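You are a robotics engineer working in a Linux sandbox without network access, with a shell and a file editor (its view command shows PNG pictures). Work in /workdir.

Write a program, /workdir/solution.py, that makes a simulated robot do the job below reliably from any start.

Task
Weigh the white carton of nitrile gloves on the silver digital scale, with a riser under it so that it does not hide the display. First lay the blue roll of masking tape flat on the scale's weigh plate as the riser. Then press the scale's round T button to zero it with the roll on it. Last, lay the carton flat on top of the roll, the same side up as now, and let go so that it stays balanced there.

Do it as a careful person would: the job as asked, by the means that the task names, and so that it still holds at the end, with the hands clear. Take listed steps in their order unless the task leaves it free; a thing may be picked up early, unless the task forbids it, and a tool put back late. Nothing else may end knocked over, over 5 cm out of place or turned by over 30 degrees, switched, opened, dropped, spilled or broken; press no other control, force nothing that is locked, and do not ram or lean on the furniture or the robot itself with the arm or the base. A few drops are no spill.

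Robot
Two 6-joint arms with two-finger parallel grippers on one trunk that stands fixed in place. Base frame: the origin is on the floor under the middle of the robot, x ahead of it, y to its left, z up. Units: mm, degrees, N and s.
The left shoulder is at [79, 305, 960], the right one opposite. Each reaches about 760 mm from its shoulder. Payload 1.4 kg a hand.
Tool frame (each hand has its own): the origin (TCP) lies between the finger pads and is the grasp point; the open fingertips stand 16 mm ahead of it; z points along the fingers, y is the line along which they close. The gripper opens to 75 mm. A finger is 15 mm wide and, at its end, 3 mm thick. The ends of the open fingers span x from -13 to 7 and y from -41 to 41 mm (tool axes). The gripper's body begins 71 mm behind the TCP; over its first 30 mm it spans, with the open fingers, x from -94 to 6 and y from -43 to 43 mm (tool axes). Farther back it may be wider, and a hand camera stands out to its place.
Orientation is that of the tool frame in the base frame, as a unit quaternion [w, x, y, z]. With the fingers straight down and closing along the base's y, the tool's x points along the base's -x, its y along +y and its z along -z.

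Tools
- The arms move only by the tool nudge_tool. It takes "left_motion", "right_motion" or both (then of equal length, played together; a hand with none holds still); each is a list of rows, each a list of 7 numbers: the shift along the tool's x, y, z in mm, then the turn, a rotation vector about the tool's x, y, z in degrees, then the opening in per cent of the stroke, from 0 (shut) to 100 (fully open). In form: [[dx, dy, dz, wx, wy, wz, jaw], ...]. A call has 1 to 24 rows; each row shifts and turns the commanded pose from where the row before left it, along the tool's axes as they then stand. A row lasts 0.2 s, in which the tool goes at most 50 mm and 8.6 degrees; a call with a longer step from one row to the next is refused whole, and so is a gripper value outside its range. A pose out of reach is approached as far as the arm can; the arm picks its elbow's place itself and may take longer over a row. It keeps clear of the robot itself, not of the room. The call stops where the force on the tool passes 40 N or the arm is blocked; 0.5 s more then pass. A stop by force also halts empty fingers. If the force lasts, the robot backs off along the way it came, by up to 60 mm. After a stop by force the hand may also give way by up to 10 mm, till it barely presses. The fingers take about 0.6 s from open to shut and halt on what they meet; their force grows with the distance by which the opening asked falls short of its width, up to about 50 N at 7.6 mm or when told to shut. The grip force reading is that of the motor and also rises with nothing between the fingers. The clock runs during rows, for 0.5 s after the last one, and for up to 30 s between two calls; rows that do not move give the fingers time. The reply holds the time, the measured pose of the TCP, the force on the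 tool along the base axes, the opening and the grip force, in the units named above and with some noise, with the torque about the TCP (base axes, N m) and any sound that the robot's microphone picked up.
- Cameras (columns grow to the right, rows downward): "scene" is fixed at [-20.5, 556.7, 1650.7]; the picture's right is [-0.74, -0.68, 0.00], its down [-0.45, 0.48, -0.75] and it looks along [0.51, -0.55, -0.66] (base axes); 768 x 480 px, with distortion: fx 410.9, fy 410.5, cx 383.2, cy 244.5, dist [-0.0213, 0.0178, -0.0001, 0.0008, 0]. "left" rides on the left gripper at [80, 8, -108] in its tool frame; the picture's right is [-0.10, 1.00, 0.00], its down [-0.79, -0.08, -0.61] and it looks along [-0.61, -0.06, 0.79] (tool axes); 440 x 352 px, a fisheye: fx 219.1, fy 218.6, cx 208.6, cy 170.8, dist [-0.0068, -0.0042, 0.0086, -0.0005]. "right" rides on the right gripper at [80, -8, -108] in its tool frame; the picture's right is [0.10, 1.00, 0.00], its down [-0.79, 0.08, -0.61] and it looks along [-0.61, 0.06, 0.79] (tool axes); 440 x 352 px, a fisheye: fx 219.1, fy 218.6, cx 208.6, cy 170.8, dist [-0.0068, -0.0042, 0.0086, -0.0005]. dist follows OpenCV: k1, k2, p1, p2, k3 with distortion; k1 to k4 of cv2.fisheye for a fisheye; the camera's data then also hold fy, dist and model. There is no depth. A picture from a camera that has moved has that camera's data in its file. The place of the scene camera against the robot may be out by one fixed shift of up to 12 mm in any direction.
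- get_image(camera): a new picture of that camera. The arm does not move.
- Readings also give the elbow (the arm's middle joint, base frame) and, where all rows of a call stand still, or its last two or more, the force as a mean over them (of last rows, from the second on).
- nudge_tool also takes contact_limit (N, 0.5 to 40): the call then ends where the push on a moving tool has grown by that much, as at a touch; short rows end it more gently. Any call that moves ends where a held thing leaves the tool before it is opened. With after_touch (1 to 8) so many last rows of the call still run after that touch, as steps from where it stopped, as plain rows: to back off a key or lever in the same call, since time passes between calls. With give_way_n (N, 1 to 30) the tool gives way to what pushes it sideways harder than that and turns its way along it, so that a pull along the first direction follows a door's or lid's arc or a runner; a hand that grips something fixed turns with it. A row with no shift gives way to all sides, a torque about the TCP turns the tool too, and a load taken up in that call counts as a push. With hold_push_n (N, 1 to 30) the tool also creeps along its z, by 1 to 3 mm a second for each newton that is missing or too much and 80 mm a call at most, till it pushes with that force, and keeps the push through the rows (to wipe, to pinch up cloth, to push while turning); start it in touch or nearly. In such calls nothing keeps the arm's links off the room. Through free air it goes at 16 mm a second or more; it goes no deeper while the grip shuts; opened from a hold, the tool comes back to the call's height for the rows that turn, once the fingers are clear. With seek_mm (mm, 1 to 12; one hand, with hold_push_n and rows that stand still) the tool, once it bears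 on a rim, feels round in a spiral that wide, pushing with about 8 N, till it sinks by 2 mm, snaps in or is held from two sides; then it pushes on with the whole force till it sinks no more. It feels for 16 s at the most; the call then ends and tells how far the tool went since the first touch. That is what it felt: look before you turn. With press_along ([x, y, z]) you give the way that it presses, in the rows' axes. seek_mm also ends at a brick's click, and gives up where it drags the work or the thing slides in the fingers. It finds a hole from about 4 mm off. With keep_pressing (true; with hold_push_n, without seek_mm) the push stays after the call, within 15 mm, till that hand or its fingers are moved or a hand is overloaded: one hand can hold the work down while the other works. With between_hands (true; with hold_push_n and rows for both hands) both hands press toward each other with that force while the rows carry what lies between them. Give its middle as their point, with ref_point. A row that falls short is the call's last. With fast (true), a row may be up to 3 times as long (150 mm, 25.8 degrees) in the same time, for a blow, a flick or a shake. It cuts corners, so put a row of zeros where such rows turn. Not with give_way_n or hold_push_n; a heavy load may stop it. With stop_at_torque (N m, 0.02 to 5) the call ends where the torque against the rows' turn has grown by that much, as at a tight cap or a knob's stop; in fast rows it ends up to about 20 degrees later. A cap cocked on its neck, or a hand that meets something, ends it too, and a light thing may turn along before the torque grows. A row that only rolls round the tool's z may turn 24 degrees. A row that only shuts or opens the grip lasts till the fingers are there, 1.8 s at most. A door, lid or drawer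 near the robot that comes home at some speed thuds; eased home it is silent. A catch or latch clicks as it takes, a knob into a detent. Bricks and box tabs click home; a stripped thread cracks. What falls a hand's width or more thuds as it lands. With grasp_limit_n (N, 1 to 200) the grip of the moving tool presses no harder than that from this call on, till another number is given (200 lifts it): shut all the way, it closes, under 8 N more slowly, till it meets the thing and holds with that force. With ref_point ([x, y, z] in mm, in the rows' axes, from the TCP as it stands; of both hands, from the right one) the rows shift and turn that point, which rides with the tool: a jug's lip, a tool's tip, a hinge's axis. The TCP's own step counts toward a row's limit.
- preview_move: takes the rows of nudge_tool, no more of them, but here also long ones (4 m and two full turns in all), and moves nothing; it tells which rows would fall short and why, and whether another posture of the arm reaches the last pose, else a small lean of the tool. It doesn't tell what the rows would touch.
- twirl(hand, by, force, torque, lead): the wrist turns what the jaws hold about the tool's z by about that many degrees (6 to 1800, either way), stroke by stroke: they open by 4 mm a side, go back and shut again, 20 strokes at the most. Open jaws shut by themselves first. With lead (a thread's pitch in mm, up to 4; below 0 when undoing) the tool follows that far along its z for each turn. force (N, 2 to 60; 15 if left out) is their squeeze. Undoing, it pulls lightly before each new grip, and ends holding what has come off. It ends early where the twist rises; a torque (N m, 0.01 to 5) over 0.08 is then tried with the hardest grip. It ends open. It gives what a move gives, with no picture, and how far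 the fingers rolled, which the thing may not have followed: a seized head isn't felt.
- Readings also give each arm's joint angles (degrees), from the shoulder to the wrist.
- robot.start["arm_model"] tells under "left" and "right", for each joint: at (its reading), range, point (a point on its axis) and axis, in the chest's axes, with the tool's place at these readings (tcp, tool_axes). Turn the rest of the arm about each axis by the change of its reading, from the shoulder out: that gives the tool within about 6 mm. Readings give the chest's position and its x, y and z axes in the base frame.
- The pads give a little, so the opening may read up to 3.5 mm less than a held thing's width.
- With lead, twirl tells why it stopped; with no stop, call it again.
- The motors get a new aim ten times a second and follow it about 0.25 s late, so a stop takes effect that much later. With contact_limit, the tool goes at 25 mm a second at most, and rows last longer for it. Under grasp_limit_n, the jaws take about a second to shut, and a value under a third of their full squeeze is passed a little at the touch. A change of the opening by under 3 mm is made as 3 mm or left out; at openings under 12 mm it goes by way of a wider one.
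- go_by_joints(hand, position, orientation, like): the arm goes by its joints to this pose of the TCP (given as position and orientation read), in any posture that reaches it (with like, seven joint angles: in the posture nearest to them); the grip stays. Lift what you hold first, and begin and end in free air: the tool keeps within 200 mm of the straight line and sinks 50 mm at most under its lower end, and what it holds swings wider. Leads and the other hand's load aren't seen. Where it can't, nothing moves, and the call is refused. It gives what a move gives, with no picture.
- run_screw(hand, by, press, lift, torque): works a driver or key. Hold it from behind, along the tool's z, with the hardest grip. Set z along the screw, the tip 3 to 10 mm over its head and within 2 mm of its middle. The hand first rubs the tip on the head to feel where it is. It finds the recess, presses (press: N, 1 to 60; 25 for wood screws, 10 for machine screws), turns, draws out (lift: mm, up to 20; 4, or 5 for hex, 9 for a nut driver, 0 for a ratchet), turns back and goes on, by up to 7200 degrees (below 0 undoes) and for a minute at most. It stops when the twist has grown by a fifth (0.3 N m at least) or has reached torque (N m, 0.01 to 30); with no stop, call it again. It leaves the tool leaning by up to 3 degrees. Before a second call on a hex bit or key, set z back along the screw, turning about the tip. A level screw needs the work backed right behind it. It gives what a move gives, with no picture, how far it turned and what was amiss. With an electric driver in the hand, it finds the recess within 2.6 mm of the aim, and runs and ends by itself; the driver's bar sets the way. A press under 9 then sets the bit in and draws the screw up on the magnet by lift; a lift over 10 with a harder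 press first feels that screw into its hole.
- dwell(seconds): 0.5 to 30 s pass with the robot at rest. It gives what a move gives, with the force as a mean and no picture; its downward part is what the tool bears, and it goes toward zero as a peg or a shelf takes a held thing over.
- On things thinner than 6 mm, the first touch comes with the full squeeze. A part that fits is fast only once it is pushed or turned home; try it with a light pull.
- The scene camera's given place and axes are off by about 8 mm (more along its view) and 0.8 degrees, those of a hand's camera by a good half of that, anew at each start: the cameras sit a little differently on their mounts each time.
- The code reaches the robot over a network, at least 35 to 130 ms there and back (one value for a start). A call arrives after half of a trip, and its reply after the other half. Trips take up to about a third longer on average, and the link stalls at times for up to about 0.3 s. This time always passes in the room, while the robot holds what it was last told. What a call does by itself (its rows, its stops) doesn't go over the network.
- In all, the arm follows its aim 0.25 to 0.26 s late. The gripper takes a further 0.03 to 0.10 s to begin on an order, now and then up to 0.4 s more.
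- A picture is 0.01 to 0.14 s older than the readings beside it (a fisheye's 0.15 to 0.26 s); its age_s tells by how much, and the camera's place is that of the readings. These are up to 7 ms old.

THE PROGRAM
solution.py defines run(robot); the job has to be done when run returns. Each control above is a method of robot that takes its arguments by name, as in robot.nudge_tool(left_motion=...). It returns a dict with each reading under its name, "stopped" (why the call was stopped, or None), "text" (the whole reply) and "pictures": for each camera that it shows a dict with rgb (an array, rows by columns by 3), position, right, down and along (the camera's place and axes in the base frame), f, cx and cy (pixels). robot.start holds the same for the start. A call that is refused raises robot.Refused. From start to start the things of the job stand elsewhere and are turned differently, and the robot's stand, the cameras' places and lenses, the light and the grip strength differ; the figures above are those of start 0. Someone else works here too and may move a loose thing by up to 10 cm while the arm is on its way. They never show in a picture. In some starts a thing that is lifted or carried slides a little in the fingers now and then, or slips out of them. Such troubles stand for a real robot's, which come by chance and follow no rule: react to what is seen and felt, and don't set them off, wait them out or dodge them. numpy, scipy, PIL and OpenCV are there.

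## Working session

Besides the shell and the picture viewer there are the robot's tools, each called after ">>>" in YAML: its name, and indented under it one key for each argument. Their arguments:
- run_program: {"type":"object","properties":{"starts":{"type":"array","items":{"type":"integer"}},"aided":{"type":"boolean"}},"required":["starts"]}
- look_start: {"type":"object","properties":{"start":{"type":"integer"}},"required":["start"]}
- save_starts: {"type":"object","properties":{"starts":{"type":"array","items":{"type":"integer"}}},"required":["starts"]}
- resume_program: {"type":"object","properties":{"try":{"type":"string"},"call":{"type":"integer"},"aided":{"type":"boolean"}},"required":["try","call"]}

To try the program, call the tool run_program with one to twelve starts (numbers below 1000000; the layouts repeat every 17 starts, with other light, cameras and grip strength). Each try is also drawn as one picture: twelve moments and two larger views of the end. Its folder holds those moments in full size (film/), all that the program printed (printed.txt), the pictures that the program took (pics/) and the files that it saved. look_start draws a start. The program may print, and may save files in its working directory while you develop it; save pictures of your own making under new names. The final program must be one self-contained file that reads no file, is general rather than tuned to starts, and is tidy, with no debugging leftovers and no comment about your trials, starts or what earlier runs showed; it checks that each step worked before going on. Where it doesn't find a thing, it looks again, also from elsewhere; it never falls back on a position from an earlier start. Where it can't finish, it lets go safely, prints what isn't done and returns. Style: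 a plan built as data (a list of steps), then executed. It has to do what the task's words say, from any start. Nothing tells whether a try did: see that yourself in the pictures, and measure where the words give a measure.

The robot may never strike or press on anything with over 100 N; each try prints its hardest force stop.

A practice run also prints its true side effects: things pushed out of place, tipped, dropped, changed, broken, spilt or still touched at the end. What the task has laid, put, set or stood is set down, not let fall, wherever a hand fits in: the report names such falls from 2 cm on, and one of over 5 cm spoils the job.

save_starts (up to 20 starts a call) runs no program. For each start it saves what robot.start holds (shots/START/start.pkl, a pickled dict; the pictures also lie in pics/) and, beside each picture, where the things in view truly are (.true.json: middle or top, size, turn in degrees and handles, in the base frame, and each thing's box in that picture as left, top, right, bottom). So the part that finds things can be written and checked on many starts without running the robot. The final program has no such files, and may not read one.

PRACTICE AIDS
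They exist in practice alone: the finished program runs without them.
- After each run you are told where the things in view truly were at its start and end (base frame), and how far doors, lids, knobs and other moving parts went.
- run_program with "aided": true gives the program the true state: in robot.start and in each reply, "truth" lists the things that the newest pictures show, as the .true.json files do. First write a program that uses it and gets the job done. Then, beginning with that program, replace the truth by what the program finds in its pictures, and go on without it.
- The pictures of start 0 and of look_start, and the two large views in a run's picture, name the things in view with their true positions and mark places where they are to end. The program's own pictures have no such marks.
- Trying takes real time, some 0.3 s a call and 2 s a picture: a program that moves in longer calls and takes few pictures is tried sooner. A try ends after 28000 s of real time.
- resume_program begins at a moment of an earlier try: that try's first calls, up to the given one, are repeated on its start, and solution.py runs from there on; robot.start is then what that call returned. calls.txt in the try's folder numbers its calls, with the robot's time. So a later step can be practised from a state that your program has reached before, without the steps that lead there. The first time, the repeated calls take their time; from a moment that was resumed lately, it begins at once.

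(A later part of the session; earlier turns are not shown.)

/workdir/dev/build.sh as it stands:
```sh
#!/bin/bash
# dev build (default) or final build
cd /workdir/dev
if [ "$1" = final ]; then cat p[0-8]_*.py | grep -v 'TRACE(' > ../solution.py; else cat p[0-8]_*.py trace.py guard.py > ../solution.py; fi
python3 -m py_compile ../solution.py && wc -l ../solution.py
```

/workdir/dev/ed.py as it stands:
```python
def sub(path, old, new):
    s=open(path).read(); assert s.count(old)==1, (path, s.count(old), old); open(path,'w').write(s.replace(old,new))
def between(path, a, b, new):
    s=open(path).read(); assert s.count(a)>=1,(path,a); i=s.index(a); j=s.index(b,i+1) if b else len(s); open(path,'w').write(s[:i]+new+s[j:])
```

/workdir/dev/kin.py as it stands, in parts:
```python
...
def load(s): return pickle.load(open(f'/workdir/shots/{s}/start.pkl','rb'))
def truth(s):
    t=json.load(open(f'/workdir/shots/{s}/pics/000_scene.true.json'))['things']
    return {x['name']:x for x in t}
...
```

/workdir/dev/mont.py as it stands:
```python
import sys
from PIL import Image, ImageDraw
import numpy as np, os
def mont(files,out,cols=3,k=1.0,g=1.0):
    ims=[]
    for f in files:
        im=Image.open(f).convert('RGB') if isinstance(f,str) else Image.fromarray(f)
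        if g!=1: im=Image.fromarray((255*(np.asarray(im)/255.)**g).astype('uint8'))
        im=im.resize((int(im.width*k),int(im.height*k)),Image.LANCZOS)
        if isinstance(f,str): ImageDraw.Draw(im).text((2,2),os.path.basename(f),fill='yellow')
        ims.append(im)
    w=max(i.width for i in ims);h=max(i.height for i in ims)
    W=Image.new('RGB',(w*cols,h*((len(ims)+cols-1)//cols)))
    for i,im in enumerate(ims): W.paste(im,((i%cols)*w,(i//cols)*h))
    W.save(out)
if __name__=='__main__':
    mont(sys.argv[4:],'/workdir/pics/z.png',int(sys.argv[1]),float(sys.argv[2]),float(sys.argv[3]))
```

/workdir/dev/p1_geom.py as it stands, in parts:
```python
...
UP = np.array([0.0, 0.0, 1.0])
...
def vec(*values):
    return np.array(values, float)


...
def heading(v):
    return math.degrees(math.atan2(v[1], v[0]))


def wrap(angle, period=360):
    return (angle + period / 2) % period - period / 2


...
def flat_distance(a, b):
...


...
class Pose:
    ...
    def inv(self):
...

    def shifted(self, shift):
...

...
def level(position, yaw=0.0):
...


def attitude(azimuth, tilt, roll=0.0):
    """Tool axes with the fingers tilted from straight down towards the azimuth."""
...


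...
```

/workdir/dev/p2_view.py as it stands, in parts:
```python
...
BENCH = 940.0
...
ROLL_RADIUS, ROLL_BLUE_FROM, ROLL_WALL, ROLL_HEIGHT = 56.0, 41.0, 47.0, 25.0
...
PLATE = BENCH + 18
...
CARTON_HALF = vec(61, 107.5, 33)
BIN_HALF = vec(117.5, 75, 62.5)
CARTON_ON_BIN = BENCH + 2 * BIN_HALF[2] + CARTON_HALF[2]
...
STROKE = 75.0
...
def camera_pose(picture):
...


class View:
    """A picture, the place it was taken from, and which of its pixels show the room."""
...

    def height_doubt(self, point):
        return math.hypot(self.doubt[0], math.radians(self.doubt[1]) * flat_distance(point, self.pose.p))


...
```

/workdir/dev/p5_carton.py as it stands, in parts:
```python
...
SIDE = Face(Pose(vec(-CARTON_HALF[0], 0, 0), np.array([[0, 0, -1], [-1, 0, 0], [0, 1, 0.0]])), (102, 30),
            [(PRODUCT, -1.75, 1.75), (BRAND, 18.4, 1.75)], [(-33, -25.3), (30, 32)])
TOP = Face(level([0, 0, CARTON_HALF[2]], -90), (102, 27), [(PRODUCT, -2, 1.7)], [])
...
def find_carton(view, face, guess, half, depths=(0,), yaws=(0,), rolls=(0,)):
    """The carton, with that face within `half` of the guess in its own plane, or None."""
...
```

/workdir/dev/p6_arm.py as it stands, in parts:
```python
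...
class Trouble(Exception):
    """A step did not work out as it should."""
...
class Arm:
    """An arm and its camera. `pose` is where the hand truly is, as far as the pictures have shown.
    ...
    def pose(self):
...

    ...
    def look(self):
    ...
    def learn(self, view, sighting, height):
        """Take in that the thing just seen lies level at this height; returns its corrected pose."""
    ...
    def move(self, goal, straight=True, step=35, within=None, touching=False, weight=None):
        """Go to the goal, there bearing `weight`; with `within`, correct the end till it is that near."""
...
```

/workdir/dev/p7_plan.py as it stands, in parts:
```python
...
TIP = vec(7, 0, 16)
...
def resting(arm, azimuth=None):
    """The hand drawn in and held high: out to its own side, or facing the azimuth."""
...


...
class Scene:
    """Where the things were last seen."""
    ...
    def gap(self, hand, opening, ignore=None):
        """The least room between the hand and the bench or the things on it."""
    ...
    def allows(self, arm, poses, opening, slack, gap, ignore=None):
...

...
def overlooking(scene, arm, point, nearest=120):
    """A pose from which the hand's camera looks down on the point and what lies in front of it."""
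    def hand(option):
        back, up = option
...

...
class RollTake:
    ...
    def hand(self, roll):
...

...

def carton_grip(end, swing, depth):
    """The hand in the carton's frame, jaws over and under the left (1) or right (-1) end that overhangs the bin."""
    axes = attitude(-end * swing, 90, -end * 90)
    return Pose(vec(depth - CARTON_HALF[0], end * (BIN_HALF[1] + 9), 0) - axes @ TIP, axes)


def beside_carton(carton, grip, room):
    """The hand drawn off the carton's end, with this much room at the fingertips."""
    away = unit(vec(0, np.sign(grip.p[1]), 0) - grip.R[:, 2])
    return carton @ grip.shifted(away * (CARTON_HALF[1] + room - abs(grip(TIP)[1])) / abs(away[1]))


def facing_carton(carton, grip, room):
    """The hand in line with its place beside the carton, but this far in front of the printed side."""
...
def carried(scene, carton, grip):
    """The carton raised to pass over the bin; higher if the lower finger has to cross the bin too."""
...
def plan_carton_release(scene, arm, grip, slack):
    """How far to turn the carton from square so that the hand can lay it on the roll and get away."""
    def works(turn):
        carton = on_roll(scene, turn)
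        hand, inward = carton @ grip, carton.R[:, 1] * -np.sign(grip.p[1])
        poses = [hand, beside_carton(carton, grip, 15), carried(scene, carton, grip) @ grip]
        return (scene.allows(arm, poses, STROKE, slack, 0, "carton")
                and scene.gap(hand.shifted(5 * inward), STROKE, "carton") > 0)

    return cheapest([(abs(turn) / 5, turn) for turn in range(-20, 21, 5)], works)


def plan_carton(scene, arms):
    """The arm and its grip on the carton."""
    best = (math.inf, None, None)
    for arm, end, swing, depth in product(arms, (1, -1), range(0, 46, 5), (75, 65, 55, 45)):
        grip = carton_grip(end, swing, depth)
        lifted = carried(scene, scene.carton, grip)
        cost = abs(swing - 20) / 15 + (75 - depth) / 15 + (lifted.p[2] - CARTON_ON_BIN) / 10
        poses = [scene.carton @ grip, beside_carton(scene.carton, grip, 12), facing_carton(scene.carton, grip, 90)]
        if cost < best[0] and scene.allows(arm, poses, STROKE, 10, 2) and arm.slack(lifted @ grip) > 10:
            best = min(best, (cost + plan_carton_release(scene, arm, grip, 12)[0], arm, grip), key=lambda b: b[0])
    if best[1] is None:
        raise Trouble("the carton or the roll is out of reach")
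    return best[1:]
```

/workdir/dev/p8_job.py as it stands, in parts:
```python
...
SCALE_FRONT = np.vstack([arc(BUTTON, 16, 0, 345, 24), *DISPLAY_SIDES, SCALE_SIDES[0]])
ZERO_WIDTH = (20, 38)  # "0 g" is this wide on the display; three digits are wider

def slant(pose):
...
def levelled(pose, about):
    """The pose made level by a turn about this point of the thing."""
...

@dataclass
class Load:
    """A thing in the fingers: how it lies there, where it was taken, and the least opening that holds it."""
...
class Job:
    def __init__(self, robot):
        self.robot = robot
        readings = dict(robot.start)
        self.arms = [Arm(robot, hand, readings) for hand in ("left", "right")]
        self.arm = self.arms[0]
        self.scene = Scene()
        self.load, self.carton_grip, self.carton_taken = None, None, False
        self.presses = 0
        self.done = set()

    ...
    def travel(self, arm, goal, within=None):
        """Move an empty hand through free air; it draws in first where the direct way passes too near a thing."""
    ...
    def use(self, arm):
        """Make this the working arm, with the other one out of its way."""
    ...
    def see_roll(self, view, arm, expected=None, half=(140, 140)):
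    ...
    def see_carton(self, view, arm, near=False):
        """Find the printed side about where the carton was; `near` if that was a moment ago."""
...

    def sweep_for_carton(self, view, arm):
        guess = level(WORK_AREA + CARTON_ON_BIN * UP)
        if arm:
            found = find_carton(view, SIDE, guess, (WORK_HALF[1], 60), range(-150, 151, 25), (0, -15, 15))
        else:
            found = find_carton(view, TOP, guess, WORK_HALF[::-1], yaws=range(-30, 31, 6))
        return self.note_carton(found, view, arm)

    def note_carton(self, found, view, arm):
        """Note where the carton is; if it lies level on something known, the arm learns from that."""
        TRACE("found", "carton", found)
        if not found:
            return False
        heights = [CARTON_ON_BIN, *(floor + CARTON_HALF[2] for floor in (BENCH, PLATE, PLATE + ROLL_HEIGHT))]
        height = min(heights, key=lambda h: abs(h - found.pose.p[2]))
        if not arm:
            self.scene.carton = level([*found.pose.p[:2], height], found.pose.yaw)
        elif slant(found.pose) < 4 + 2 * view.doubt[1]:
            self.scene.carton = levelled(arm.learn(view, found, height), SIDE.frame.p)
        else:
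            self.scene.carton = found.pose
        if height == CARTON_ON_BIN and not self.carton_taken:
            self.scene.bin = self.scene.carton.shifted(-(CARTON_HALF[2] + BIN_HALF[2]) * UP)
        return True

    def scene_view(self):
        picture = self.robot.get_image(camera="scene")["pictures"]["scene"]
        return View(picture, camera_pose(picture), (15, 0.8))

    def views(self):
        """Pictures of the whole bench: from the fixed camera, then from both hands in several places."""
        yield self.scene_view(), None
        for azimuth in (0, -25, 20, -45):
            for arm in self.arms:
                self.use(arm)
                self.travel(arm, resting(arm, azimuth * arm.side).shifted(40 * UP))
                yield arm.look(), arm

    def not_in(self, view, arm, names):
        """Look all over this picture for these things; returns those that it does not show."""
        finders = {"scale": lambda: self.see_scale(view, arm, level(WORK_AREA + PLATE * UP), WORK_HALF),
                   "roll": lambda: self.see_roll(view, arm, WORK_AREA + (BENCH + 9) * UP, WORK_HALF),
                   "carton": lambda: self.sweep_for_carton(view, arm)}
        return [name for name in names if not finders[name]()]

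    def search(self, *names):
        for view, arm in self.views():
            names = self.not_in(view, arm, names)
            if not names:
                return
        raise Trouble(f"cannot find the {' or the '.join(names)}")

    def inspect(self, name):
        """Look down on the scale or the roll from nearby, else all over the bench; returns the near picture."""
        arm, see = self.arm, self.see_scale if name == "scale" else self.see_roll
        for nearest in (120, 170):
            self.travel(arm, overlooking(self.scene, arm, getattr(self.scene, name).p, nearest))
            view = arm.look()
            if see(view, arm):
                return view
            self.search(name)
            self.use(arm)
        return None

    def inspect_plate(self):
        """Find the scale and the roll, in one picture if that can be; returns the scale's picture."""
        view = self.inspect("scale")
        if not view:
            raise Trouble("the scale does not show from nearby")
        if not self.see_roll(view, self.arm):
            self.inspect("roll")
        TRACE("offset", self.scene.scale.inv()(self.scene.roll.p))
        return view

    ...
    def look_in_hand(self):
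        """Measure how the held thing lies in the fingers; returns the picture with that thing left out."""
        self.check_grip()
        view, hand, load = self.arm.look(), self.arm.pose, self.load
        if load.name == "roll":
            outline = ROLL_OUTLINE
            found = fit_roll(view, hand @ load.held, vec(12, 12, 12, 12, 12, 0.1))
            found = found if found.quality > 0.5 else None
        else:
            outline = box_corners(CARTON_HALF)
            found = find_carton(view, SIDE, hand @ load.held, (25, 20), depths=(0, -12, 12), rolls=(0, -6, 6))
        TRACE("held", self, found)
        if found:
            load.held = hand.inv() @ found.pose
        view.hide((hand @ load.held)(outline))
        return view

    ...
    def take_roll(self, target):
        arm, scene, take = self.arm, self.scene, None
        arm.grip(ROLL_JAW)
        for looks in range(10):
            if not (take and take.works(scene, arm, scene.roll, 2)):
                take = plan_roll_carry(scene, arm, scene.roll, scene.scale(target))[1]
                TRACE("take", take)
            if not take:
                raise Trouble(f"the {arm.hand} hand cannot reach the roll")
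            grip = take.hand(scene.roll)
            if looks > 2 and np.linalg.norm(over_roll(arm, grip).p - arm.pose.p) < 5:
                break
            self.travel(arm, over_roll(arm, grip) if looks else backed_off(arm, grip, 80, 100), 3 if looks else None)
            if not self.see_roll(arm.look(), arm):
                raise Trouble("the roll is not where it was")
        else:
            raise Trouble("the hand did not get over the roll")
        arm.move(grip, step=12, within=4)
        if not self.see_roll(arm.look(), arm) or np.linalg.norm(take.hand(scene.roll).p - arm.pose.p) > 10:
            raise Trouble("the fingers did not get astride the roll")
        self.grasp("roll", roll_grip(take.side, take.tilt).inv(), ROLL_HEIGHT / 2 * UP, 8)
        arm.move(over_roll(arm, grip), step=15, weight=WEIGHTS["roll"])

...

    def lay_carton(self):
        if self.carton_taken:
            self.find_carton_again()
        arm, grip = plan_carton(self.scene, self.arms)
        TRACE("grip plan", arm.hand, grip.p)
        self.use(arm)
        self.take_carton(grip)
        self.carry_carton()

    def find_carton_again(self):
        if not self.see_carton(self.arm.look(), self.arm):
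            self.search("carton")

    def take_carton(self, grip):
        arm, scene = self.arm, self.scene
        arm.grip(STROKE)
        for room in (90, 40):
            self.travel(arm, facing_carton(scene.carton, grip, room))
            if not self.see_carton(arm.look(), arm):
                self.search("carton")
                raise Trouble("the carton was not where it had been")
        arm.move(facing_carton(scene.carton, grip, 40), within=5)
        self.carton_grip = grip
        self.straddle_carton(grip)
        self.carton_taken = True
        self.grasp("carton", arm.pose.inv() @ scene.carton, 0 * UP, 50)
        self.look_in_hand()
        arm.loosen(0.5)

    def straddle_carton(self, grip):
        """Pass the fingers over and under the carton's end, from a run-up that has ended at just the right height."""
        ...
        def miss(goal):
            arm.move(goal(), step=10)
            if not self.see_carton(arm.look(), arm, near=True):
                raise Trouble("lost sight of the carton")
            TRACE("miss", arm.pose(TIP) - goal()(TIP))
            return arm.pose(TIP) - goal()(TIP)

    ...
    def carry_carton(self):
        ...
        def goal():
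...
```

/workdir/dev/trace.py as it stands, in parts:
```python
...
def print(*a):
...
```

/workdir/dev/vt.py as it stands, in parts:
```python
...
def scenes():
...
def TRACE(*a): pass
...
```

View /workdir/pics/z.png

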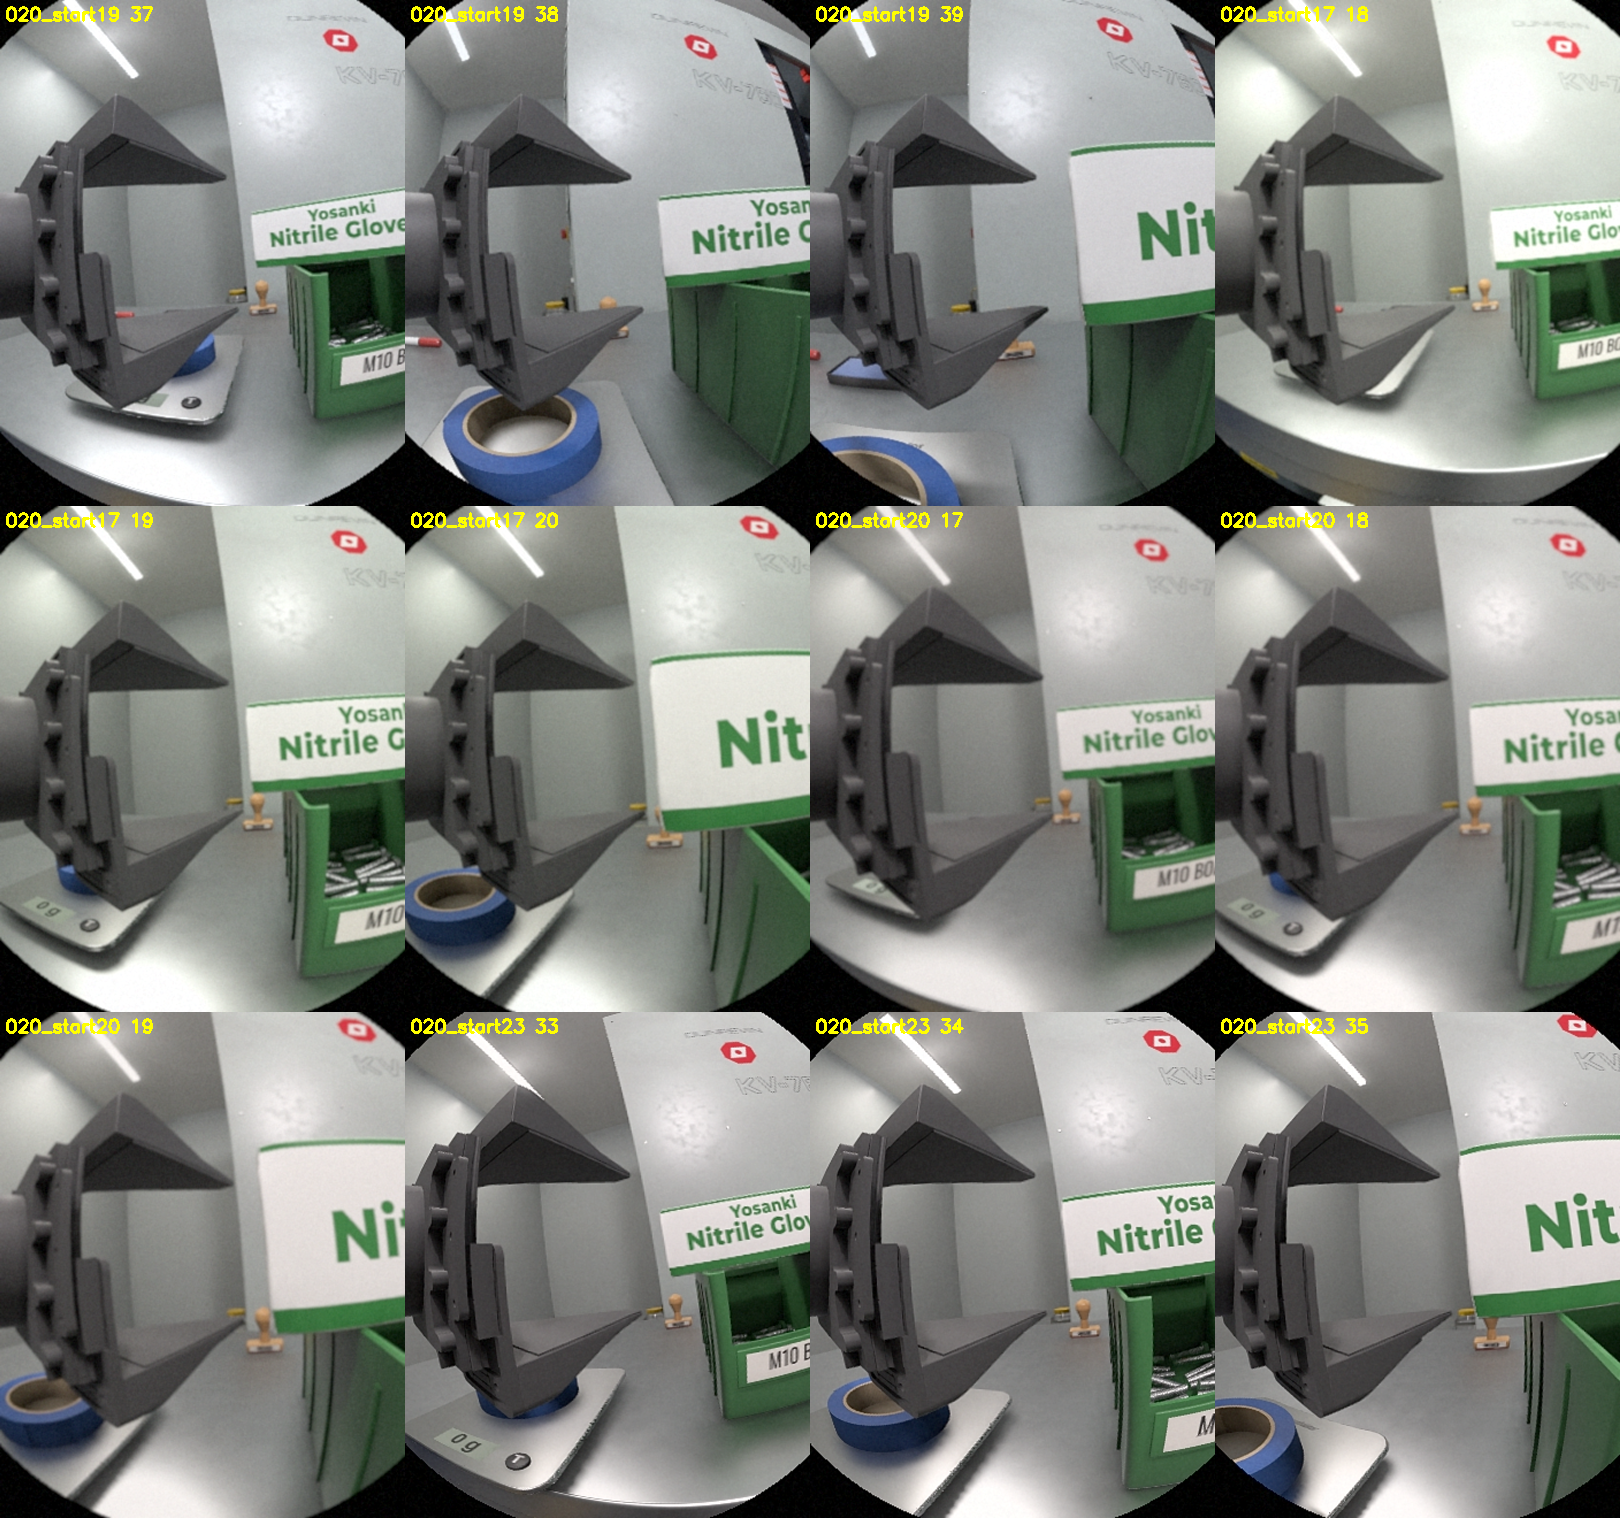

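```bash
cd /workdir/dev; cat > bt.py <<'E'
from vt import *
WORK_AREA, WORK_HALF = vec(620, 0, 0), (300, 560)
out=[]
for r in scenes():
    T={t['name']:t for t in r['truth']}
    c=[t for n,t in T.items() if 'glove' in n or 'carton' in n][0]; b=[t for n,t in T.items() if 'bin' in n][0]
    if int(r['run'])==0: print(c,b)
    pic=r['pictures']['scene'];v=View(pic,camera_pose(pic),(15,.8));t=time.time()
    f=find_carton(v,TOP,level(WORK_AREA+CARTON_ON_BIN*UP),WORK_HALF[::-1],yaws=range(-30,31,6))
    key=[k for k in c if k in('middle','center','centre','position')][0];ky=[k for k in c if 'turn' in k or 'yaw' in k][0]
    if f:
        top=f.pose(TOP.frame.p);e=v.pose.p;hit=e+(top-e)*(1131-e[2])/(top[2]-e[2])
        print(r['run'],np.round(np.array(c[key])-b[key],1),round(c[ky]-b[ky],1),'|',np.round(f.pose.p-c[key],1),np.round(hit-c[key],1)[:2],round(wrap(f.pose.yaw-c[ky],90),1),round(f.quality,2),'%.1fs'%(time.time()-t))
    else: print(r['run'],'NONE')
E
timeout 500 python3 bt.py
```

```text
{'name': 'box of nitrile gloves', 'centre': [590.0, -220.0, 1098.0], 'size': [215.0, 122.0, 66.0], 'yaw': -90.0, 'tilt': 0, 'foot_top_z': [1065.0, 1131.0], 'box': [368, 128, 453, 193]} {'name': 'parts bin', 'centre': [590.0, -220.0, 1002.0], 'size': [150.0, 235.0, 125.0], 'yaw': -90.0, 'tilt': 0, 'foot_top_z': [940.0, 1065.0], 'handles': [[476.0, -220.0, 1005.0]], 'box': [362, 162, 462, 234]}
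0 [ 0.  0. 96.] 0.0 | [-1.5  3.9  0.5] [-1.   3.3] 0.7 0.88 1.0sTraceback (most recent call last):
  File "/workdir/dev/bt.py", line 6, in <module>
    c=[t for n,t in T.items() if 'glove' in n or 'carton' in n][0]; b=[t for n,t in T.items() if 'bin' in n][0]
                                                                      ~~~~~~~~~~~~~~~~~~~~~~~~~~~~~~~~~~~~~~^^^
IndexError: list index out of range
```

```bash
cd /workdir/dev; grep -v "learn\|^ grip [0-9]\|fingers [lr]" ../runs/020_start19/trace.txt | awk '/^  look/{printf "%s",$2;next}{print}' | sed 's/  */ /g' | sed -n '/lay the carton/,$p' | grep "STEP\|##\|grip plan\|held\|offset"; ls ../runs/020_start19/ ../runs/020_start19/pics | grep -v "left\|right"; cat ../runs/020_start19/printed.txt
```

```text
STEP lay the carton on the roll real 251
 grip plan left [2.46 97.11 0]
## While trying to lay the carton on the roll: the fingers did not get around the carton's end.
## This has not worked yet: lay the carton on the roll.
STEP lay the carton on the roll real 347
 grip plan right [-1.33 92.37 0]
#57 held carton [623.3 -277.7 1096.6] moved [2.1 0.2 -0.9] [0.7 0.7 1.2] q0.98 w 64.0
#58 held carton [616.5 -284.3 1137.2] moved [-0 -0 -0] [0 0 -0] q0.98 w 64.0
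#59 held carton [528.9 -76.6 1136.6] moved [0 0 -0.1] [0 0.1 -0] q0.98 w 64.0
## While trying to lay the carton on the roll: the right hand cannot bring the carton to the roll.
## This has not worked yet: lay the carton on the roll.
STEP lay the carton on the roll real 465
 grip plan right [-10.54 93.67 0]
#70 held carton [617.7 -284 1096.5] moved [2.4 0.3 -1.4] [0.4 0.8 1.4] q0.98 w 64.1
#71 held carton [611.8 -289.8 1138.6] moved [-0 0 0] [-0 -0 -0] q0.98 w 64.1
#72 held carton [525.9 -76.4 1135.5] moved [-10.6 5.6 -2.2] [1.2 -0.4 -4.1] q0.98 w 64.0
#73 held carton [595.3 -41.6 1042.5] moved [0 0 0] [0 -0 0] q0.97 w 64.0
 offset [3.63 -2.63 58.77]
STEP take the hands clear real 556
## Done: the carton lies on the roll on the zeroed scale.
../runs/020_start19/:
calls.txt
film
film.png
moves.pkl
pics
printed.txt
solution.py
trace.txt
views.pkl

../runs/020_start19/pics:
000_scene.json
000_scene.png
001_scene.json
001_scene.png
015_scene.json
015_scene.png
018_scene.json
018_scene.png
039_scene.json
039_scene.png
042_scene.json
042_scene.png
080_scene.json
080_scene.png
083_scene.json
083_scene.png
While trying to lay the roll on the weigh plate: the fingers did not get astride the roll.
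This has not worked yet: lay the roll on the weigh plate.
While trying to lay the roll on the weigh plate: the scale does not show from nearby.
This has not worked yet: lay the roll on the weigh plate.
While trying to lay the carton on the roll: the fingers did not get around the carton's end.
This has not worked yet: lay the carton on the roll.
While trying to lay the carton on the roll: the right hand cannot bring the carton to the roll.
This has not worked yet: lay the carton on the roll.
Done: the carton lies on the roll on the zeroed scale.
```

```bash
cd /workdir/dev; python3 - <<'E'
from vt import *
for s in range(17): print(s,[(n,t['centre'],t['yaw']) for n,t in truth(s).items() if not any(k in n for k in ('stamp','ink','marker'))])
E
```

```text
Traceback (most recent call last):
  File "<stdin>", line 2, in <module>
KeyError: 'centre'
```

```bash
cd /workdir/dev; python3 - <<'E'
from vt import *
for s in range(17): print(s,[(n[:9],t.get('centre'),t.get('yaw')) for n,t in truth(s).items() if any(k in n for k in ('glove','bin','scale','tape','roll')) and 'centre' in t])
print(list(truth(1)))
E
```

```text
0 [('masking t', [620.0, 244.0, 952.0], 101.0), ('digital s', [484.0, 15.0, 959.0], None), ('box of ni', [590.0, -220.0, 1098.0], -90.0), ('parts bin', [590.0, -220.0, 1002.0], -90.0), ('digital s', [570.0, 70.0, 949.0], -90.0)]
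1 [('masking t', [487.0, 403.0, 952.0], -7.0), ('digital s', [484.0, 68.0, 959.0], None), ('box of ni', [590.0, -170.0, 1098.0], -90.0)]
2 [('masking t', [572.0, 141.0, 952.0], -157.0), ('digital s', [484.0, -95.0, 959.0], None), ('box of ni', [590.0, -270.0, 1098.0], -90.0)]
3 [('masking t', [506.0, 324.0, 952.0], -45.0), ('digital s', [484.0, 76.0, 959.0], None), ('box of ni', [590.0, -170.0, 1098.0], -90.0), ('digital s', [570.0, 131.0, 949.0], -90.0), ('parts bin', [590.0, -170.0, 1002.0], -90.0)]
4 [('masking t', [608.0, 220.0, 952.0], 80.0), ('digital s', [434.0, -73.0, 959.0], None), ('box of ni', [540.0, -320.0, 1098.0], -90.0)]
5 [('masking t', [493.0, 200.0, 952.0], 26.0), ('digital s', [411.0, -65.0, 959.0], None), ('box of ni', [590.0, -270.0, 1098.0], -90.0), ('parts bin', [590.0, -270.0, 1002.0], -90.0), ('digital s', [497.0, -10.0, 949.0], -90.0)]
6 [('masking t', [618.0, 379.0, 952.0], -141.0), ('digital s', [495.0, 35.0, 959.0], None), ('box of ni', [690.0, -170.0, 1098.0], -90.0), ('digital s', [581.0, 90.0, 949.0], -90.0), ('parts bin', [690.0, -170.0, 1002.0], -90.0)]
7 [('masking t', [590.0, 191.0, 952.0], 9.0), ('digital s', [422.0, -65.0, 959.0], None), ('box of ni', [590.0, -270.0, 1098.0], -90.0), ('parts bin', [590.0, -270.0, 1002.0], -90.0), ('digital s', [508.0, -10.0, 949.0], -90.0)]
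8 [('masking t', [569.0, 210.0, 952.0], 63.0), ('digital s', [399.0, -65.0, 959.0], None), ('box of ni', [540.0, -270.0, 1098.0], -90.0)]
9 [('masking t', [622.0, 190.0, 952.0], 8.0), ('digital s', [477.0, -115.0, 959.0], None), ('box of ni', [640.0, -320.0, 1098.0], -90.0)]
10 [('masking t', [555.0, 234.0, 952.0], 140.0), ('digital s', [434.0, -77.0, 959.0], None), ('box of ni', [540.0, -320.0, 1098.0], -90.0), ('parts bin', [540.0, -320.0, 1002.0], -90.0), ('digital s', [520.0, -22.0, 949.0], -90.0)]
11 [('masking t', [577.0, 254.0, 952.0], -157.0), ('digital s', [484.0, -65.0, 959.0], None), ('box of ni', [690.0, -270.0, 1098.0], -90.0)]
12 [('masking t', [582.0, 263.0, 952.0], -57.0), ('digital s', [434.0, 17.0, 959.0], None), ('box of ni', [540.0, -220.0, 1098.0], -90.0), ('digital s', [520.0, 72.0, 949.0], -90.0), ('parts bin', [540.0, -220.0, 1002.0], -90.0)]
13 [('masking t', [595.0, 299.0, 952.0], -57.0), ('digital s', [506.0, 35.0, 959.0], None), ('box of ni', [690.0, -170.0, 1098.0], -90.0), ('digital s', [592.0, 90.0, 949.0], -90.0)]
14 [('masking t', [711.0, 111.0, 952.0], -38.0), ('digital s', [572.0, -215.0, 959.0], None), ('box of ni', [640.0, -420.0, 1098.0], -90.0), ('parts bin', [640.0, -420.0, 1002.0], -90.0), ('digital s', [658.0, -160.0, 949.0], -90.0)]
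15 [('masking t', [506.0, 216.0, 952.0], -128.0), ('digital s', [447.0, -65.0, 959.0], None), ('box of ni', [640.0, -270.0, 1098.0], -90.0), ('parts bin', [640.0, -270.0, 1002.0], -90.0), ('digital s', [533.0, -10.0, 949.0], -90.0)]
16 [('masking t', [573.0, 248.0, 952.0], -7.0), ('digital s', [584.0, -13.0, 959.0], None), ('box of ni', [690.0, -270.0, 1098.0], -90.0), ('parts bin', [690.0, -270.0, 1002.0], -90.0)]
['masking tape', 'digital scale pan', 'digital scale tare button', 'box of nitrile gloves', 'bolt', 'raw timing cover']
```

```bash
cd /workdir/dev; cat > bt.py <<'E'
from vt import *
import json
from PIL import Image
WORK_AREA, WORK_HALF = vec(620, 0, 0), (300, 560)
def above(pic):
    v=View(pic,camera_pose(pic),(15,.8))
    f=find_carton(v,TOP,level(WORK_AREA+CARTON_ON_BIN*UP),WORK_HALF[::-1],yaws=range(-42,43,6))
    if f:
        top=f.pose(TOP.frame.p);e=v.pose.p;return f,e+(top-e)*(1131-e[2])/(top[2]-e[2])
    return None,None
res=[]
for r in scenes():
    c=[t for t in r['truth'] if 'glove' in t['name']][0]
    f,hit=above(r['pictures']['scene'])
    res.append([*(f.pose.p-c['centre']),*(hit-c['centre'])[:2],f.pose.yaw,f.quality] if f else [np.nan]*7)
res=np.array(res);print(np.isnan(res[:,0]).sum(),np.nanmean(res,0).round(2),np.nanstd(res,0).round(2),np.nanmin(res,0).round(2),np.nanmax(res,0).round(2))
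for fn in sorted(glob.glob('/workdir/runs/020_start19/pics/*scene.png')):
    pic=json.load(open(fn[:-3]+'json'));pic['rgb']=np.array(Image.open(fn).convert('RGB'))
    if 'f' not in pic: print(pic.keys())
    f,hit=above(pic);print(fn[-13:],f and (hit.round(1),f.pose.p.round(1),round(f.pose.yaw,1),round(f.quality,2)))
E
timeout 500 python3 bt.py
```

```text
0 [-1.72  0.7   1.69 -0.43  0.45 -0.13  0.92] [12.5  10.57  7.72 14.7  14.04  0.54  0.03] [-30.11 -23.65 -13.03 -40.21 -33.8   -1.65   0.82] [32.08 24.09 18.75 30.99 33.37  1.21  0.96]
000_scene.png (array([ 573.3, -278.3, 1131. ]), array([ 571.1, -281.6, 1100.8]), -0.3, 0.94)
001_scene.png (array([ 573.3, -278.3, 1131. ]), array([ 571. , -281.8, 1101. ]), -0.3, 0.94)
015_scene.png (array([ 573.3, -278.3, 1131. ]), array([ 572. , -280.5, 1099.8]), -0.2, 0.94)
018_scene.png (array([ 573.3, -278.3, 1131. ]), array([ 571.3, -281.4, 1100.6]), -0.3, 0.94)
039_scene.png (array([ 573.3, -278.3, 1131. ]), array([ 571.2, -281.5, 1100.7]), -0.3, 0.94)
042_scene.png (array([ 573.3, -278.3, 1131. ]), array([ 570.9, -281.9, 1101.1]), -0.3, 0.94)
080_scene.png (array([ 573.3, -278.3, 1131. ]), array([ 571.3, -281.3, 1100.6]), -0.3, 0.94)
083_scene.png (array([ 573.3, -278.3, 1131. ]), array([ 571.2, -281.5, 1100.7]), -0.3, 0.94)
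```

```bash
cd /workdir/dev; python3 - <<'E'
from ed import *
# planner
between('p7_plan.py','def carton_grip(','def beside_carton(','''def carton_grip(end, swing, depth, bite):
    """The hand in the carton's frame, jaws over and under the left (1) or right (-1) end that overhangs the bin."""
    axes = attitude(-end * swing, 90, -end * 90)
    return Pose(vec(depth - CARTON_HALF[0], end * (CARTON_HALF[1] - bite), 0) - axes @ TIP, axes)


''')
between('p7_plan.py','def plan_carton(scene, arms):',None,'''def can_take_carton(scene, arm, grip, slack, room):
    """Whether the arm gets to this grip, with this much room between the lower finger and the bin, and can lift."""
    poses = [scene.carton @ grip, beside_carton(scene.carton, grip, 12), facing_carton(scene.carton, grip, 90)]
    return (arm.slack(*poses, carried(scene, scene.carton, grip) @ grip) > slack
            and scene.gap(poses[0], STROKE, "carton") > room and scene.allows(arm, poses, STROKE, slack, 2))


def plan_carton(scene, arms):
    """The arm and its grip on the carton."""
    options = []
    for end, swing, depth, bite in product((1, -1), range(0, 46, 5), (75, 65, 55, 45, 35), (24, 19, 14)):
        grip = carton_grip(end, swing, depth, bite)
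        lift = carried(scene, scene.carton, grip).p[2] - CARTON_ON_BIN
        options.append((abs(swing - 20) / 15 + abs(depth - 75) / 15 + (24 - bite) / 3 + lift / 10, grip))
    for slack in (12, 6):
        best = (math.inf, None, None)
        for (cost, grip), arm in product(sorted(options, key=lambda option: option[0]), arms):
            if cost < best[0] and can_take_carton(scene, arm, grip, slack, 8):
                cost += plan_carton_release(scene, arm, grip, slack)[0]
                best = min(best, (cost, arm, grip), key=lambda option: option[0])
        if best[1]:
            return best[1:]
    raise Trouble("the carton or the roll is out of reach")
''')
# job
sub('p8_job.py','''        self.load, self.carton_grip, self.carton_taken = None, None, False
''','''        self.load, self.carton_grip = None, None
        self.carton_at_first, self.carton_shift = None, level([0, 0, 0])
''')
between('p8_job.py','    def sweep_for_carton(','    def scene_view(','''    def sweep_for_carton(self, view, arm):
        """Look for the carton all over the picture: for its side from a hand, else for its top."""
        for height in CARTON_HEIGHTS[:3]:
            guess = level(WORK_AREA + height * UP)
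            if arm:
                found = find_carton(view, SIDE, guess, (WORK_HALF[1], 40), range(-150, 151, 25), (0, -20, 20))
            else:
                found = find_carton(view, TOP, guess, WORK_HALF[::-1], yaws=range(-48, 49, 6))
            if self.note_carton(found, view, arm):
                return True
        return False

    def note_carton(self, found, view, arm):
        """Note where the carton is; if it lies level on something known, the arm learns from that.

        The bin stands square under the carton's first place, and the fixed camera shows any shift from there.
        """
        TRACE("found", "carton", found)
        if not found:
            return False
        height = min(CARTON_HEIGHTS, key=lambda h: abs(h - found.pose.p[2]))
        if not arm:
            carton = level(view.at_height(found.pose.p, height), found.pose.yaw)
            self.carton_at_first = self.carton_at_first or carton
            self.carton_shift = self.carton_at_first.inv() @ carton
            TRACE("shift", self.carton_shift.p, self.carton_shift.yaw)
        elif slant(found.pose) < 4 + 2 * view.doubt[1]:
            carton = levelled(arm.learn(view, found, height), SIDE.frame.p)
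        else:
            carton = found.pose
        self.scene.carton = carton
        if height == CARTON_ON_BIN:
            first = level(carton.p, carton.yaw) @ self.carton_shift.inv()
            self.scene.bin = level([*first.p[:2], BENCH + BIN_HALF[2]], first.yaw)
        return True

''')
sub('p8_job.py','''ZERO_WIDTH =''','''CARTON_HEIGHTS = [CARTON_ON_BIN, *(floor + CARTON_HALF[2] for floor in (PLATE + ROLL_HEIGHT, BENCH, PLATE))]
ZERO_WIDTH =''')
sub('p2_view.py','''    def height_doubt(''','''    def at_height(self, point, height):
        """Where the line of sight to the point passes this height."""
        return self.pose.p + (point - self.pose.p) * (height - self.pose.p[2]) / (point[2] - self.pose.p[2])

    def height_doubt(''')
between('p8_job.py','    def views(self):','    def not_in(','''    def views(self, fixed):
        """Pictures of the whole bench: from the fixed camera if asked, then from both hands in several places."""
        if fixed:
            yield self.scene_view(), None
        for azimuth in (0, -25, 20, -45):
            for arm in self.arms:
                self.use(arm)
                self.travel(arm, resting(arm, azimuth * arm.side).shifted(40 * UP))
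                yield arm.look(), arm

''')
sub('p8_job.py','''    def search(self, *names):
        for view, arm in self.views():''','''    def search(self, *names, fixed=True):
        for view, arm in self.views(fixed):''')
between('p8_job.py','        for nearest in (120, 170):','    def inspect_plate(','''        for failures, nearest in enumerate((120, 170, 140)):
            if failures:
                self.search(name, fixed=failures == 1)
                self.use(arm)
            self.travel(arm, overlooking(self.scene, arm, getattr(self.scene, name).p, nearest))
            view = arm.look()
            if see(view, arm):
                return view
        return None

''')
sub('p8_job.py','''        if not self.see_roll(arm.look(), arm) or np.linalg.norm(take.hand(scene.roll).p - arm.pose.p) > 10:''','''        if self.see_roll(arm.look(), arm) and np.linalg.norm(take.hand(scene.roll).p - arm.pose.p) > 10:''')
sub('p8_job.py','vec(12, 12, 12, 12, 12, 0.1)','vec(6, 6, 6, 7, 7, 0.1)')
between('p8_job.py','    def lay_carton(self):','        self.carton_grip = grip\n','''    def lay_carton(self):
        self.sweep_for_carton(self.scene_view(), None)
        for _ in range(4):
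            arm, grip = plan_carton(self.scene, self.arms)
            TRACE("grip plan", arm.hand, grip.p)
            self.use(arm)
            if self.face_carton(grip):
                self.take_carton(grip)
                self.carry_carton()
                return
        raise Trouble("no grip on the carton holds up from nearby")

    def face_carton(self, grip):
        """Go up to the carton's printed side; returns whether the grip still suits what is seen from there."""
        arm, scene = self.arm, self.scene
        arm.grip(STROKE)
        for room in (90, 40):
            self.travel(arm, facing_carton(scene.carton, grip, room))
            self.sweep_for_carton(self.scene_view(), None)
            if not self.see_carton(arm.look(), arm):
                self.search("carton")
                return False
            if not can_take_carton(scene, arm, grip, 3, 6):
                return False
        return True

    def take_carton(self, grip):
        arm, scene = self.arm, self.scene
        self.travel(arm, facing_carton(scene.carton, grip, 40), within=5)
''')
sub('p8_job.py','''        self.carton_taken = True
''','')
sub('p8_job.py','''            arm.move(goal(), step=10)
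            if not self.see_carton(arm.look(), arm, near=True):
                raise Trouble("lost sight of the carton")
''','''            arm.move(goal(), step=10)
            was = scene.carton
            if not self.see_carton(arm.look(), arm, near=True) or has_moved(was, scene.carton):
                raise Trouble("the carton is not where it was")
''')
sub('p8_job.py','''@dataclass
class Load:''','''def has_moved(before, after):
    return flat_distance(before.p, after.p) > 20 or abs(wrap(after.yaw - before.yaw)) > 5


@dataclass
class Load:''')
sub('p8_job.py','''        self.find_carton_again()
        TRACE("offset", scene.roll''','''        if not self.see_carton(self.arm.look(), self.arm):
            self.search("carton")
        TRACE("offset", scene.roll''')
E
grep -n "carton_taken\|find_carton_again" p*.py; ./build.sh; cat mock.py; timeout 250 python3 mock.py 1 | tail
```

```text
1702 ../solution.py
"""Dry run: ideal arms, start pictures only. Catches crashes and endless loops."""
import sys,pickle,json,copy,importlib.util,os,time
sys.path.insert(0,'/workdir/dev')
from p1_geom import *
class Refused(Exception): pass
class Mock:
    Refused=Refused
    def __init__(s,n):
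        s.start=pickle.load(open(f'/workdir/shots/{n}/start.pkl','rb'));s.calls=0
        s.start['truth']=json.load(open(f'/workdir/shots/{n}/pics/000_scene.true.json'))['things']
        s.st={k:v for k,v in s.start.items() if k not in('pictures','arm_model')};s.k={h:Kinematics(s.start,h) for h in('left','right')}
    def nudge_tool(s,left_motion=None,right_motion=None,**kw):
        s.calls+=1
        for h,rows in(('left',left_motion),('right',right_motion)):
            if rows is None: continue
            assert 1<=len(rows)<=24;json.dumps(rows)
            q=s.st[h+'_orientation'];P=Pose(vec(*s.st[h+'_position']),Rotation.from_quat([*q[1:],q[0]]).as_matrix());worst=99
            for r in rows:
                assert np.linalg.norm(r[:3])<=50 and np.linalg.norm(r[3:6])<=8.6 and 0<=r[6]<=100,r
                P=P@Pose(vec(*r[:3]),rot(r[3:6]));worst=min(worst,s.k[h].inverse(P)[1])
            if worst<0: print('MOCK: out of reach',h,P.p.round(),round(worst,1))
            q=Rotation.from_matrix(P.R).as_quat();s.st[h+'_position']=list(P.p);s.st[h+'_orientation']=[q[3],*q[:3]];s.st[h+'_gripper_width']=rows[-1][6]*.75
            s.st[h+'_joint angles']=list(np.insert(s.k[h].inverse(P)[0],2,0));s.st['t']+=.5+.2*len(rows)
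        return dict(s.st,pictures={})
    def go_by_joints(s,hand,position,orientation,like=None):
        json.dumps([position,orientation,like]);s.calls+=1
        s.st[hand+'_position']=list(position);s.st[hand+'_orientation']=list(orientation);s.st['t']+=1
        return dict(s.st,pictures={})
    def dwell(s,seconds): return dict(s.st,pictures={})
    def get_image(s,camera): s.calls+=1;return dict(stopped=None,text='',pictures={camera:s.start['pictures'][camera]},truth=s.start['truth'])
if __name__=='__main__':
    os.chdir('/tmp')
    for n in sys.argv[1:]:
        sp=importlib.util.spec_from_file_location('sol','/workdir/solution.py');m=importlib.util.module_from_spec(sp);sys.modules['sol']=m;sp.loader.exec_module(m)
        r=Mock(int(n));t=time.time();m.run(r);print('MOCK done',n,r.calls,'calls %.1fs'%(time.time()-t))
While trying to lay the roll on the weigh plate: cannot find the roll.
This has not worked yet: lay the roll on the weigh plate.
While trying to lay the roll on the weigh plate: cannot find the roll.
This has not worked yet: lay the roll on the weigh plate.
While trying to lay the roll on the weigh plate: cannot find the roll.
This has not worked yet: lay the roll on the weigh plate.
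While trying to lay the roll on the weigh plate: cannot find the roll.
This has not worked yet: lay the roll on the weigh plate.
Not done: lay the roll on the weigh plate; zero the scale with its T button; lay the carton on the roll; take the hands clear.
MOCK done 1 263 calls 25.6s
```

```bash
cd /workdir/dev; cat > pt.py <<'E'
from vt import *
rng=np.random.default_rng(int(sys.argv[1]) if len(sys.argv)>1 else 0)
class R: pass
for s in range(17):
    r=R();r.start=load(s);arms=[Arm(r,h,dict(r.start)) for h in('left','right')]
    T=truth(s);c=T['box of nitrile gloves']['centre'];b=T['digital scale tare button']['centre']
    scale=level([b[0]+104,b[1]+55,PLATE]);out=[]
    for k in range(7):
        d=vec(rng.uniform(-45,45),rng.uniform(-22,22),0)*(k>0);yaw=rng.uniform(-30,30)*(k>0)
        sc=Scene(level(scale.p),scale,level(c+d,yaw),level([c[0],c[1],BENCH+62.5]));t=time.time()
        try:
            arm,g=plan_carton(sc,arms);tip=g(TIP);o=f"{arm.hand[0]}{'+' if tip[1]>0 else '-'}d{tip[0]+61:.0f}b{107.5-abs(tip[1]):.0f}s{abs(heading(g.R[:,2])):.0f}"
        except Trouble: o='FAIL'
        out.append(f"({d[0]:.0f},{d[1]:.0f},{yaw:.0f}){o}[{time.time()-t:.1f}]")
    print(s,*out)
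E
timeout 550 python3 pt.py
```

```text
0 (0,-0,-0)l+d75b24s25[0.0] (-44,14,25)l+d75b24s25[0.0] (10,10,3)l+d75b24s25[0.0] (39,14,-30)l+d45b24s10[0.1] (32,-21,14)r-d35b24s10[0.4] (-29,16,2)l+d75b24s25[0.0] (-18,-3,-28)l+d35b19s20[0.2]
1 (-0,0,0)l+d75b24s25[0.0] (10,-5,30)r-d35b24s10[0.3] (43,8,9)l+d75b24s35[0.0] (17,-5,-22)l+d45b19s20[0.2] (20,1,-11)l+d55b24s20[0.0] (-1,17,26)l+d75b24s25[0.0] (-13,3,-11)l+d65b24s20[0.0]
2 (0,-0,-0)l+d75b24s25[0.0] (35,-12,7)FAIL[1.3] (-37,15,17)l+d75b24s25[0.0] (-23,17,-26)l+d65b24s20[0.0] (-15,-15,-3)FAIL[1.7] (27,-12,-27)r+d35b14s5[0.5] (-9,-13,-25)FAIL[1.4]
3 (0,-0,0)l+d75b24s25[0.0] (-27,19,-8)l+d75b24s25[0.0] (-36,6,26)l+d75b24s25[0.0] (-5,20,-0)l+d75b24s25[0.0] (-7,5,30)l+d75b24s35[0.0] (40,-2,15)l+d65b19s30[0.1] (-0,1,17)l+d75b24s25[0.0]
4 (-0,0,0)l+d75b24s25[0.0] (39,-17,14)r-d35b24s10[0.3] (38,21,-29)l+d35b24s15[0.1] (33,21,27)l+d75b24s30[0.0] (-32,21,23)l+d75b24s30[0.0] (29,-1,-16)l+d45b24s20[0.1] (27,19,-14)l+d65b24s20[0.0]
5 (0,-0,0)l+d75b24s25[0.0] (-41,10,7)l+d75b24s25[0.0] (-42,10,-29)l+d55b24s20[0.0] (23,1,26)l+d75b19s30[0.1] (-39,15,-26)l+d75b24s25[0.0] (-14,-3,28)l+d75b14s30[0.2] (6,-11,-15)r-d65b24s15[0.1]
6 (0,-0,-0)l+d75b24s25[0.0] (-19,4,3)l+d75b24s25[0.0] (28,3,-13)r-d65b19s20[0.2] (-8,14,8)l+d75b24s25[0.0] (41,-6,3)r-d55b24s25[0.2] (8,15,-21)l+d35b24s10[0.1] (-8,18,-27)l+d35b24s10[0.1]
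7 (0,-0,0)l+d75b24s25[0.0] (-44,-6,-25)l+d35b19s20[0.2] (14,-10,12)l+d75b14s20[0.1] (40,-16,22)r-d65b24s10[0.1] (-40,-5,-4)l+d55b19s20[0.1] (-1,21,17)l+d75b24s25[0.0] (-17,-10,22)r-d75b19s5[0.3]
8 (0,0,-0)l+d75b24s25[0.0] (45,-8,-19)l+d35b19s20[0.2] (34,14,10)l+d75b24s35[0.0] (41,19,15)l+d75b24s35[0.0] (32,-11,-22)l+d35b14s20[0.4] (15,9,-20)l+d75b24s25[0.0] (-9,18,4)l+d75b24s25[0.0]
9 (0,-0,0)r+d65b24s15[0.0] (2,-18,29)r-d45b24s0[0.4] (6,-22,16)r-d65b24s15[0.2] (43,4,-11)r+d55b24s20[0.0] (-28,8,-18)r+d65b24s15[0.0] (7,4,28)r+d75b24s30[0.2] (-38,-0,15)r+d75b24s25[0.1]
10 (-0,-0,-0)l+d75b24s25[0.0] (20,-18,-6)r-d35b24s10[0.4] (34,-1,25)l+d75b19s30[0.1] (24,18,-22)l+d65b24s10[0.0] (-38,-19,22)r-d35b24s0[0.9] (12,-0,-20)l+d45b24s20[0.1] (16,-8,13)l+d75b14s20[0.1]
11 (-0,0,0)r-d65b24s20[0.2] (-37,3,-18)r+d35b24s10[0.2] (28,-0,29)FAIL[0.9] (-29,20,18)l+d75b24s30[0.0] (-2,14,6)r+d55b24s20[0.3] (14,18,-26)FAIL[0.9] (30,-5,-10)r-d65b24s25[0.1]
12 (0,0,-0)l+d75b24s25[0.0] (-7,17,-25)l+d75b24s25[0.0] (19,13,18)l+d75b24s25[0.0] (-16,13,-16)l+d75b24s25[0.0] (-12,-4,2)l+d75b19s20[0.0] (-35,-4,-30)l+d35b19s20[0.2] (22,15,-22)l+d75b24s25[0.0]
13 (0,0,0)l+d75b24s25[0.0] (31,-3,29)l+d75b14s35[0.2] (43,0,15)l+d55b19s25[0.1] (37,-1,22)l+d75b19s35[0.1] (18,-9,16)r-d65b24s15[0.1] (6,-18,-7)r-d65b24s15[0.1] (-38,-1,-4)l+d75b19s20[0.0]
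14 (-0,0,-0)r+d65b24s15[0.0] (39,8,19)r+d55b24s25[0.1] (36,4,-28)r+d45b24s15[0.1] (19,3,20)r+d75b24s25[0.1] (3,14,30)r+d65b24s30[0.2] (-13,-14,-6)FAIL[1.6] (23,-3,5)r+d65b19s20[0.1]
15 (-0,0,-0)r+d65b24s10[0.1] (-28,16,4)l+d75b24s25[0.0] (-1,18,-25)r+d65b24s5[0.1] (18,-8,-19)r-d65b24s20[0.1] (16,-6,-10)r-d65b24s20[0.1] (40,-13,1)r-d75b24s25[0.1] (-43,-15,23)r-d65b24s10[0.1]
16 (0,0,-0)r-d65b24s20[0.5] (5,-21,13)r-d65b19s5[0.4] (20,6,7)r-d45b19s5[0.6] (-38,-11,4)r-d65b24s20[0.4] (-10,22,25)l+d65b24s45[0.1] (-31,4,12)l+d55b24s30[0.1] (-33,-8,13)r-d65b24s20[0.4]
```

```bash
cd /workdir/dev; python3 - <<'E'
from ed import *
sub('p7_plan.py','for turn in range(-20, 21, 5)]','for turn in range(-30, 31, 5)]')
E
timeout 550 python3 pt.py | grep FAIL; ./build.sh; timeout 250 python3 mock.py 1 | tail -2
```

```text
11 (-0,0,0)r-d65b24s20[0.2] (-37,3,-18)r+d35b24s10[0.2] (28,-0,29)r+d75b19s35[0.5] (-29,20,18)l+d75b24s30[0.0] (-2,14,6)r+d55b24s20[0.4] (14,18,-26)FAIL[1.2] (30,-5,-10)r-d65b24s25[0.1]
1702 ../solution.py
Not done: lay the roll on the weigh plate; zero the scale with its T button; lay the carton on the roll; take the hands clear.
MOCK done 1 263 calls 23.6s
```

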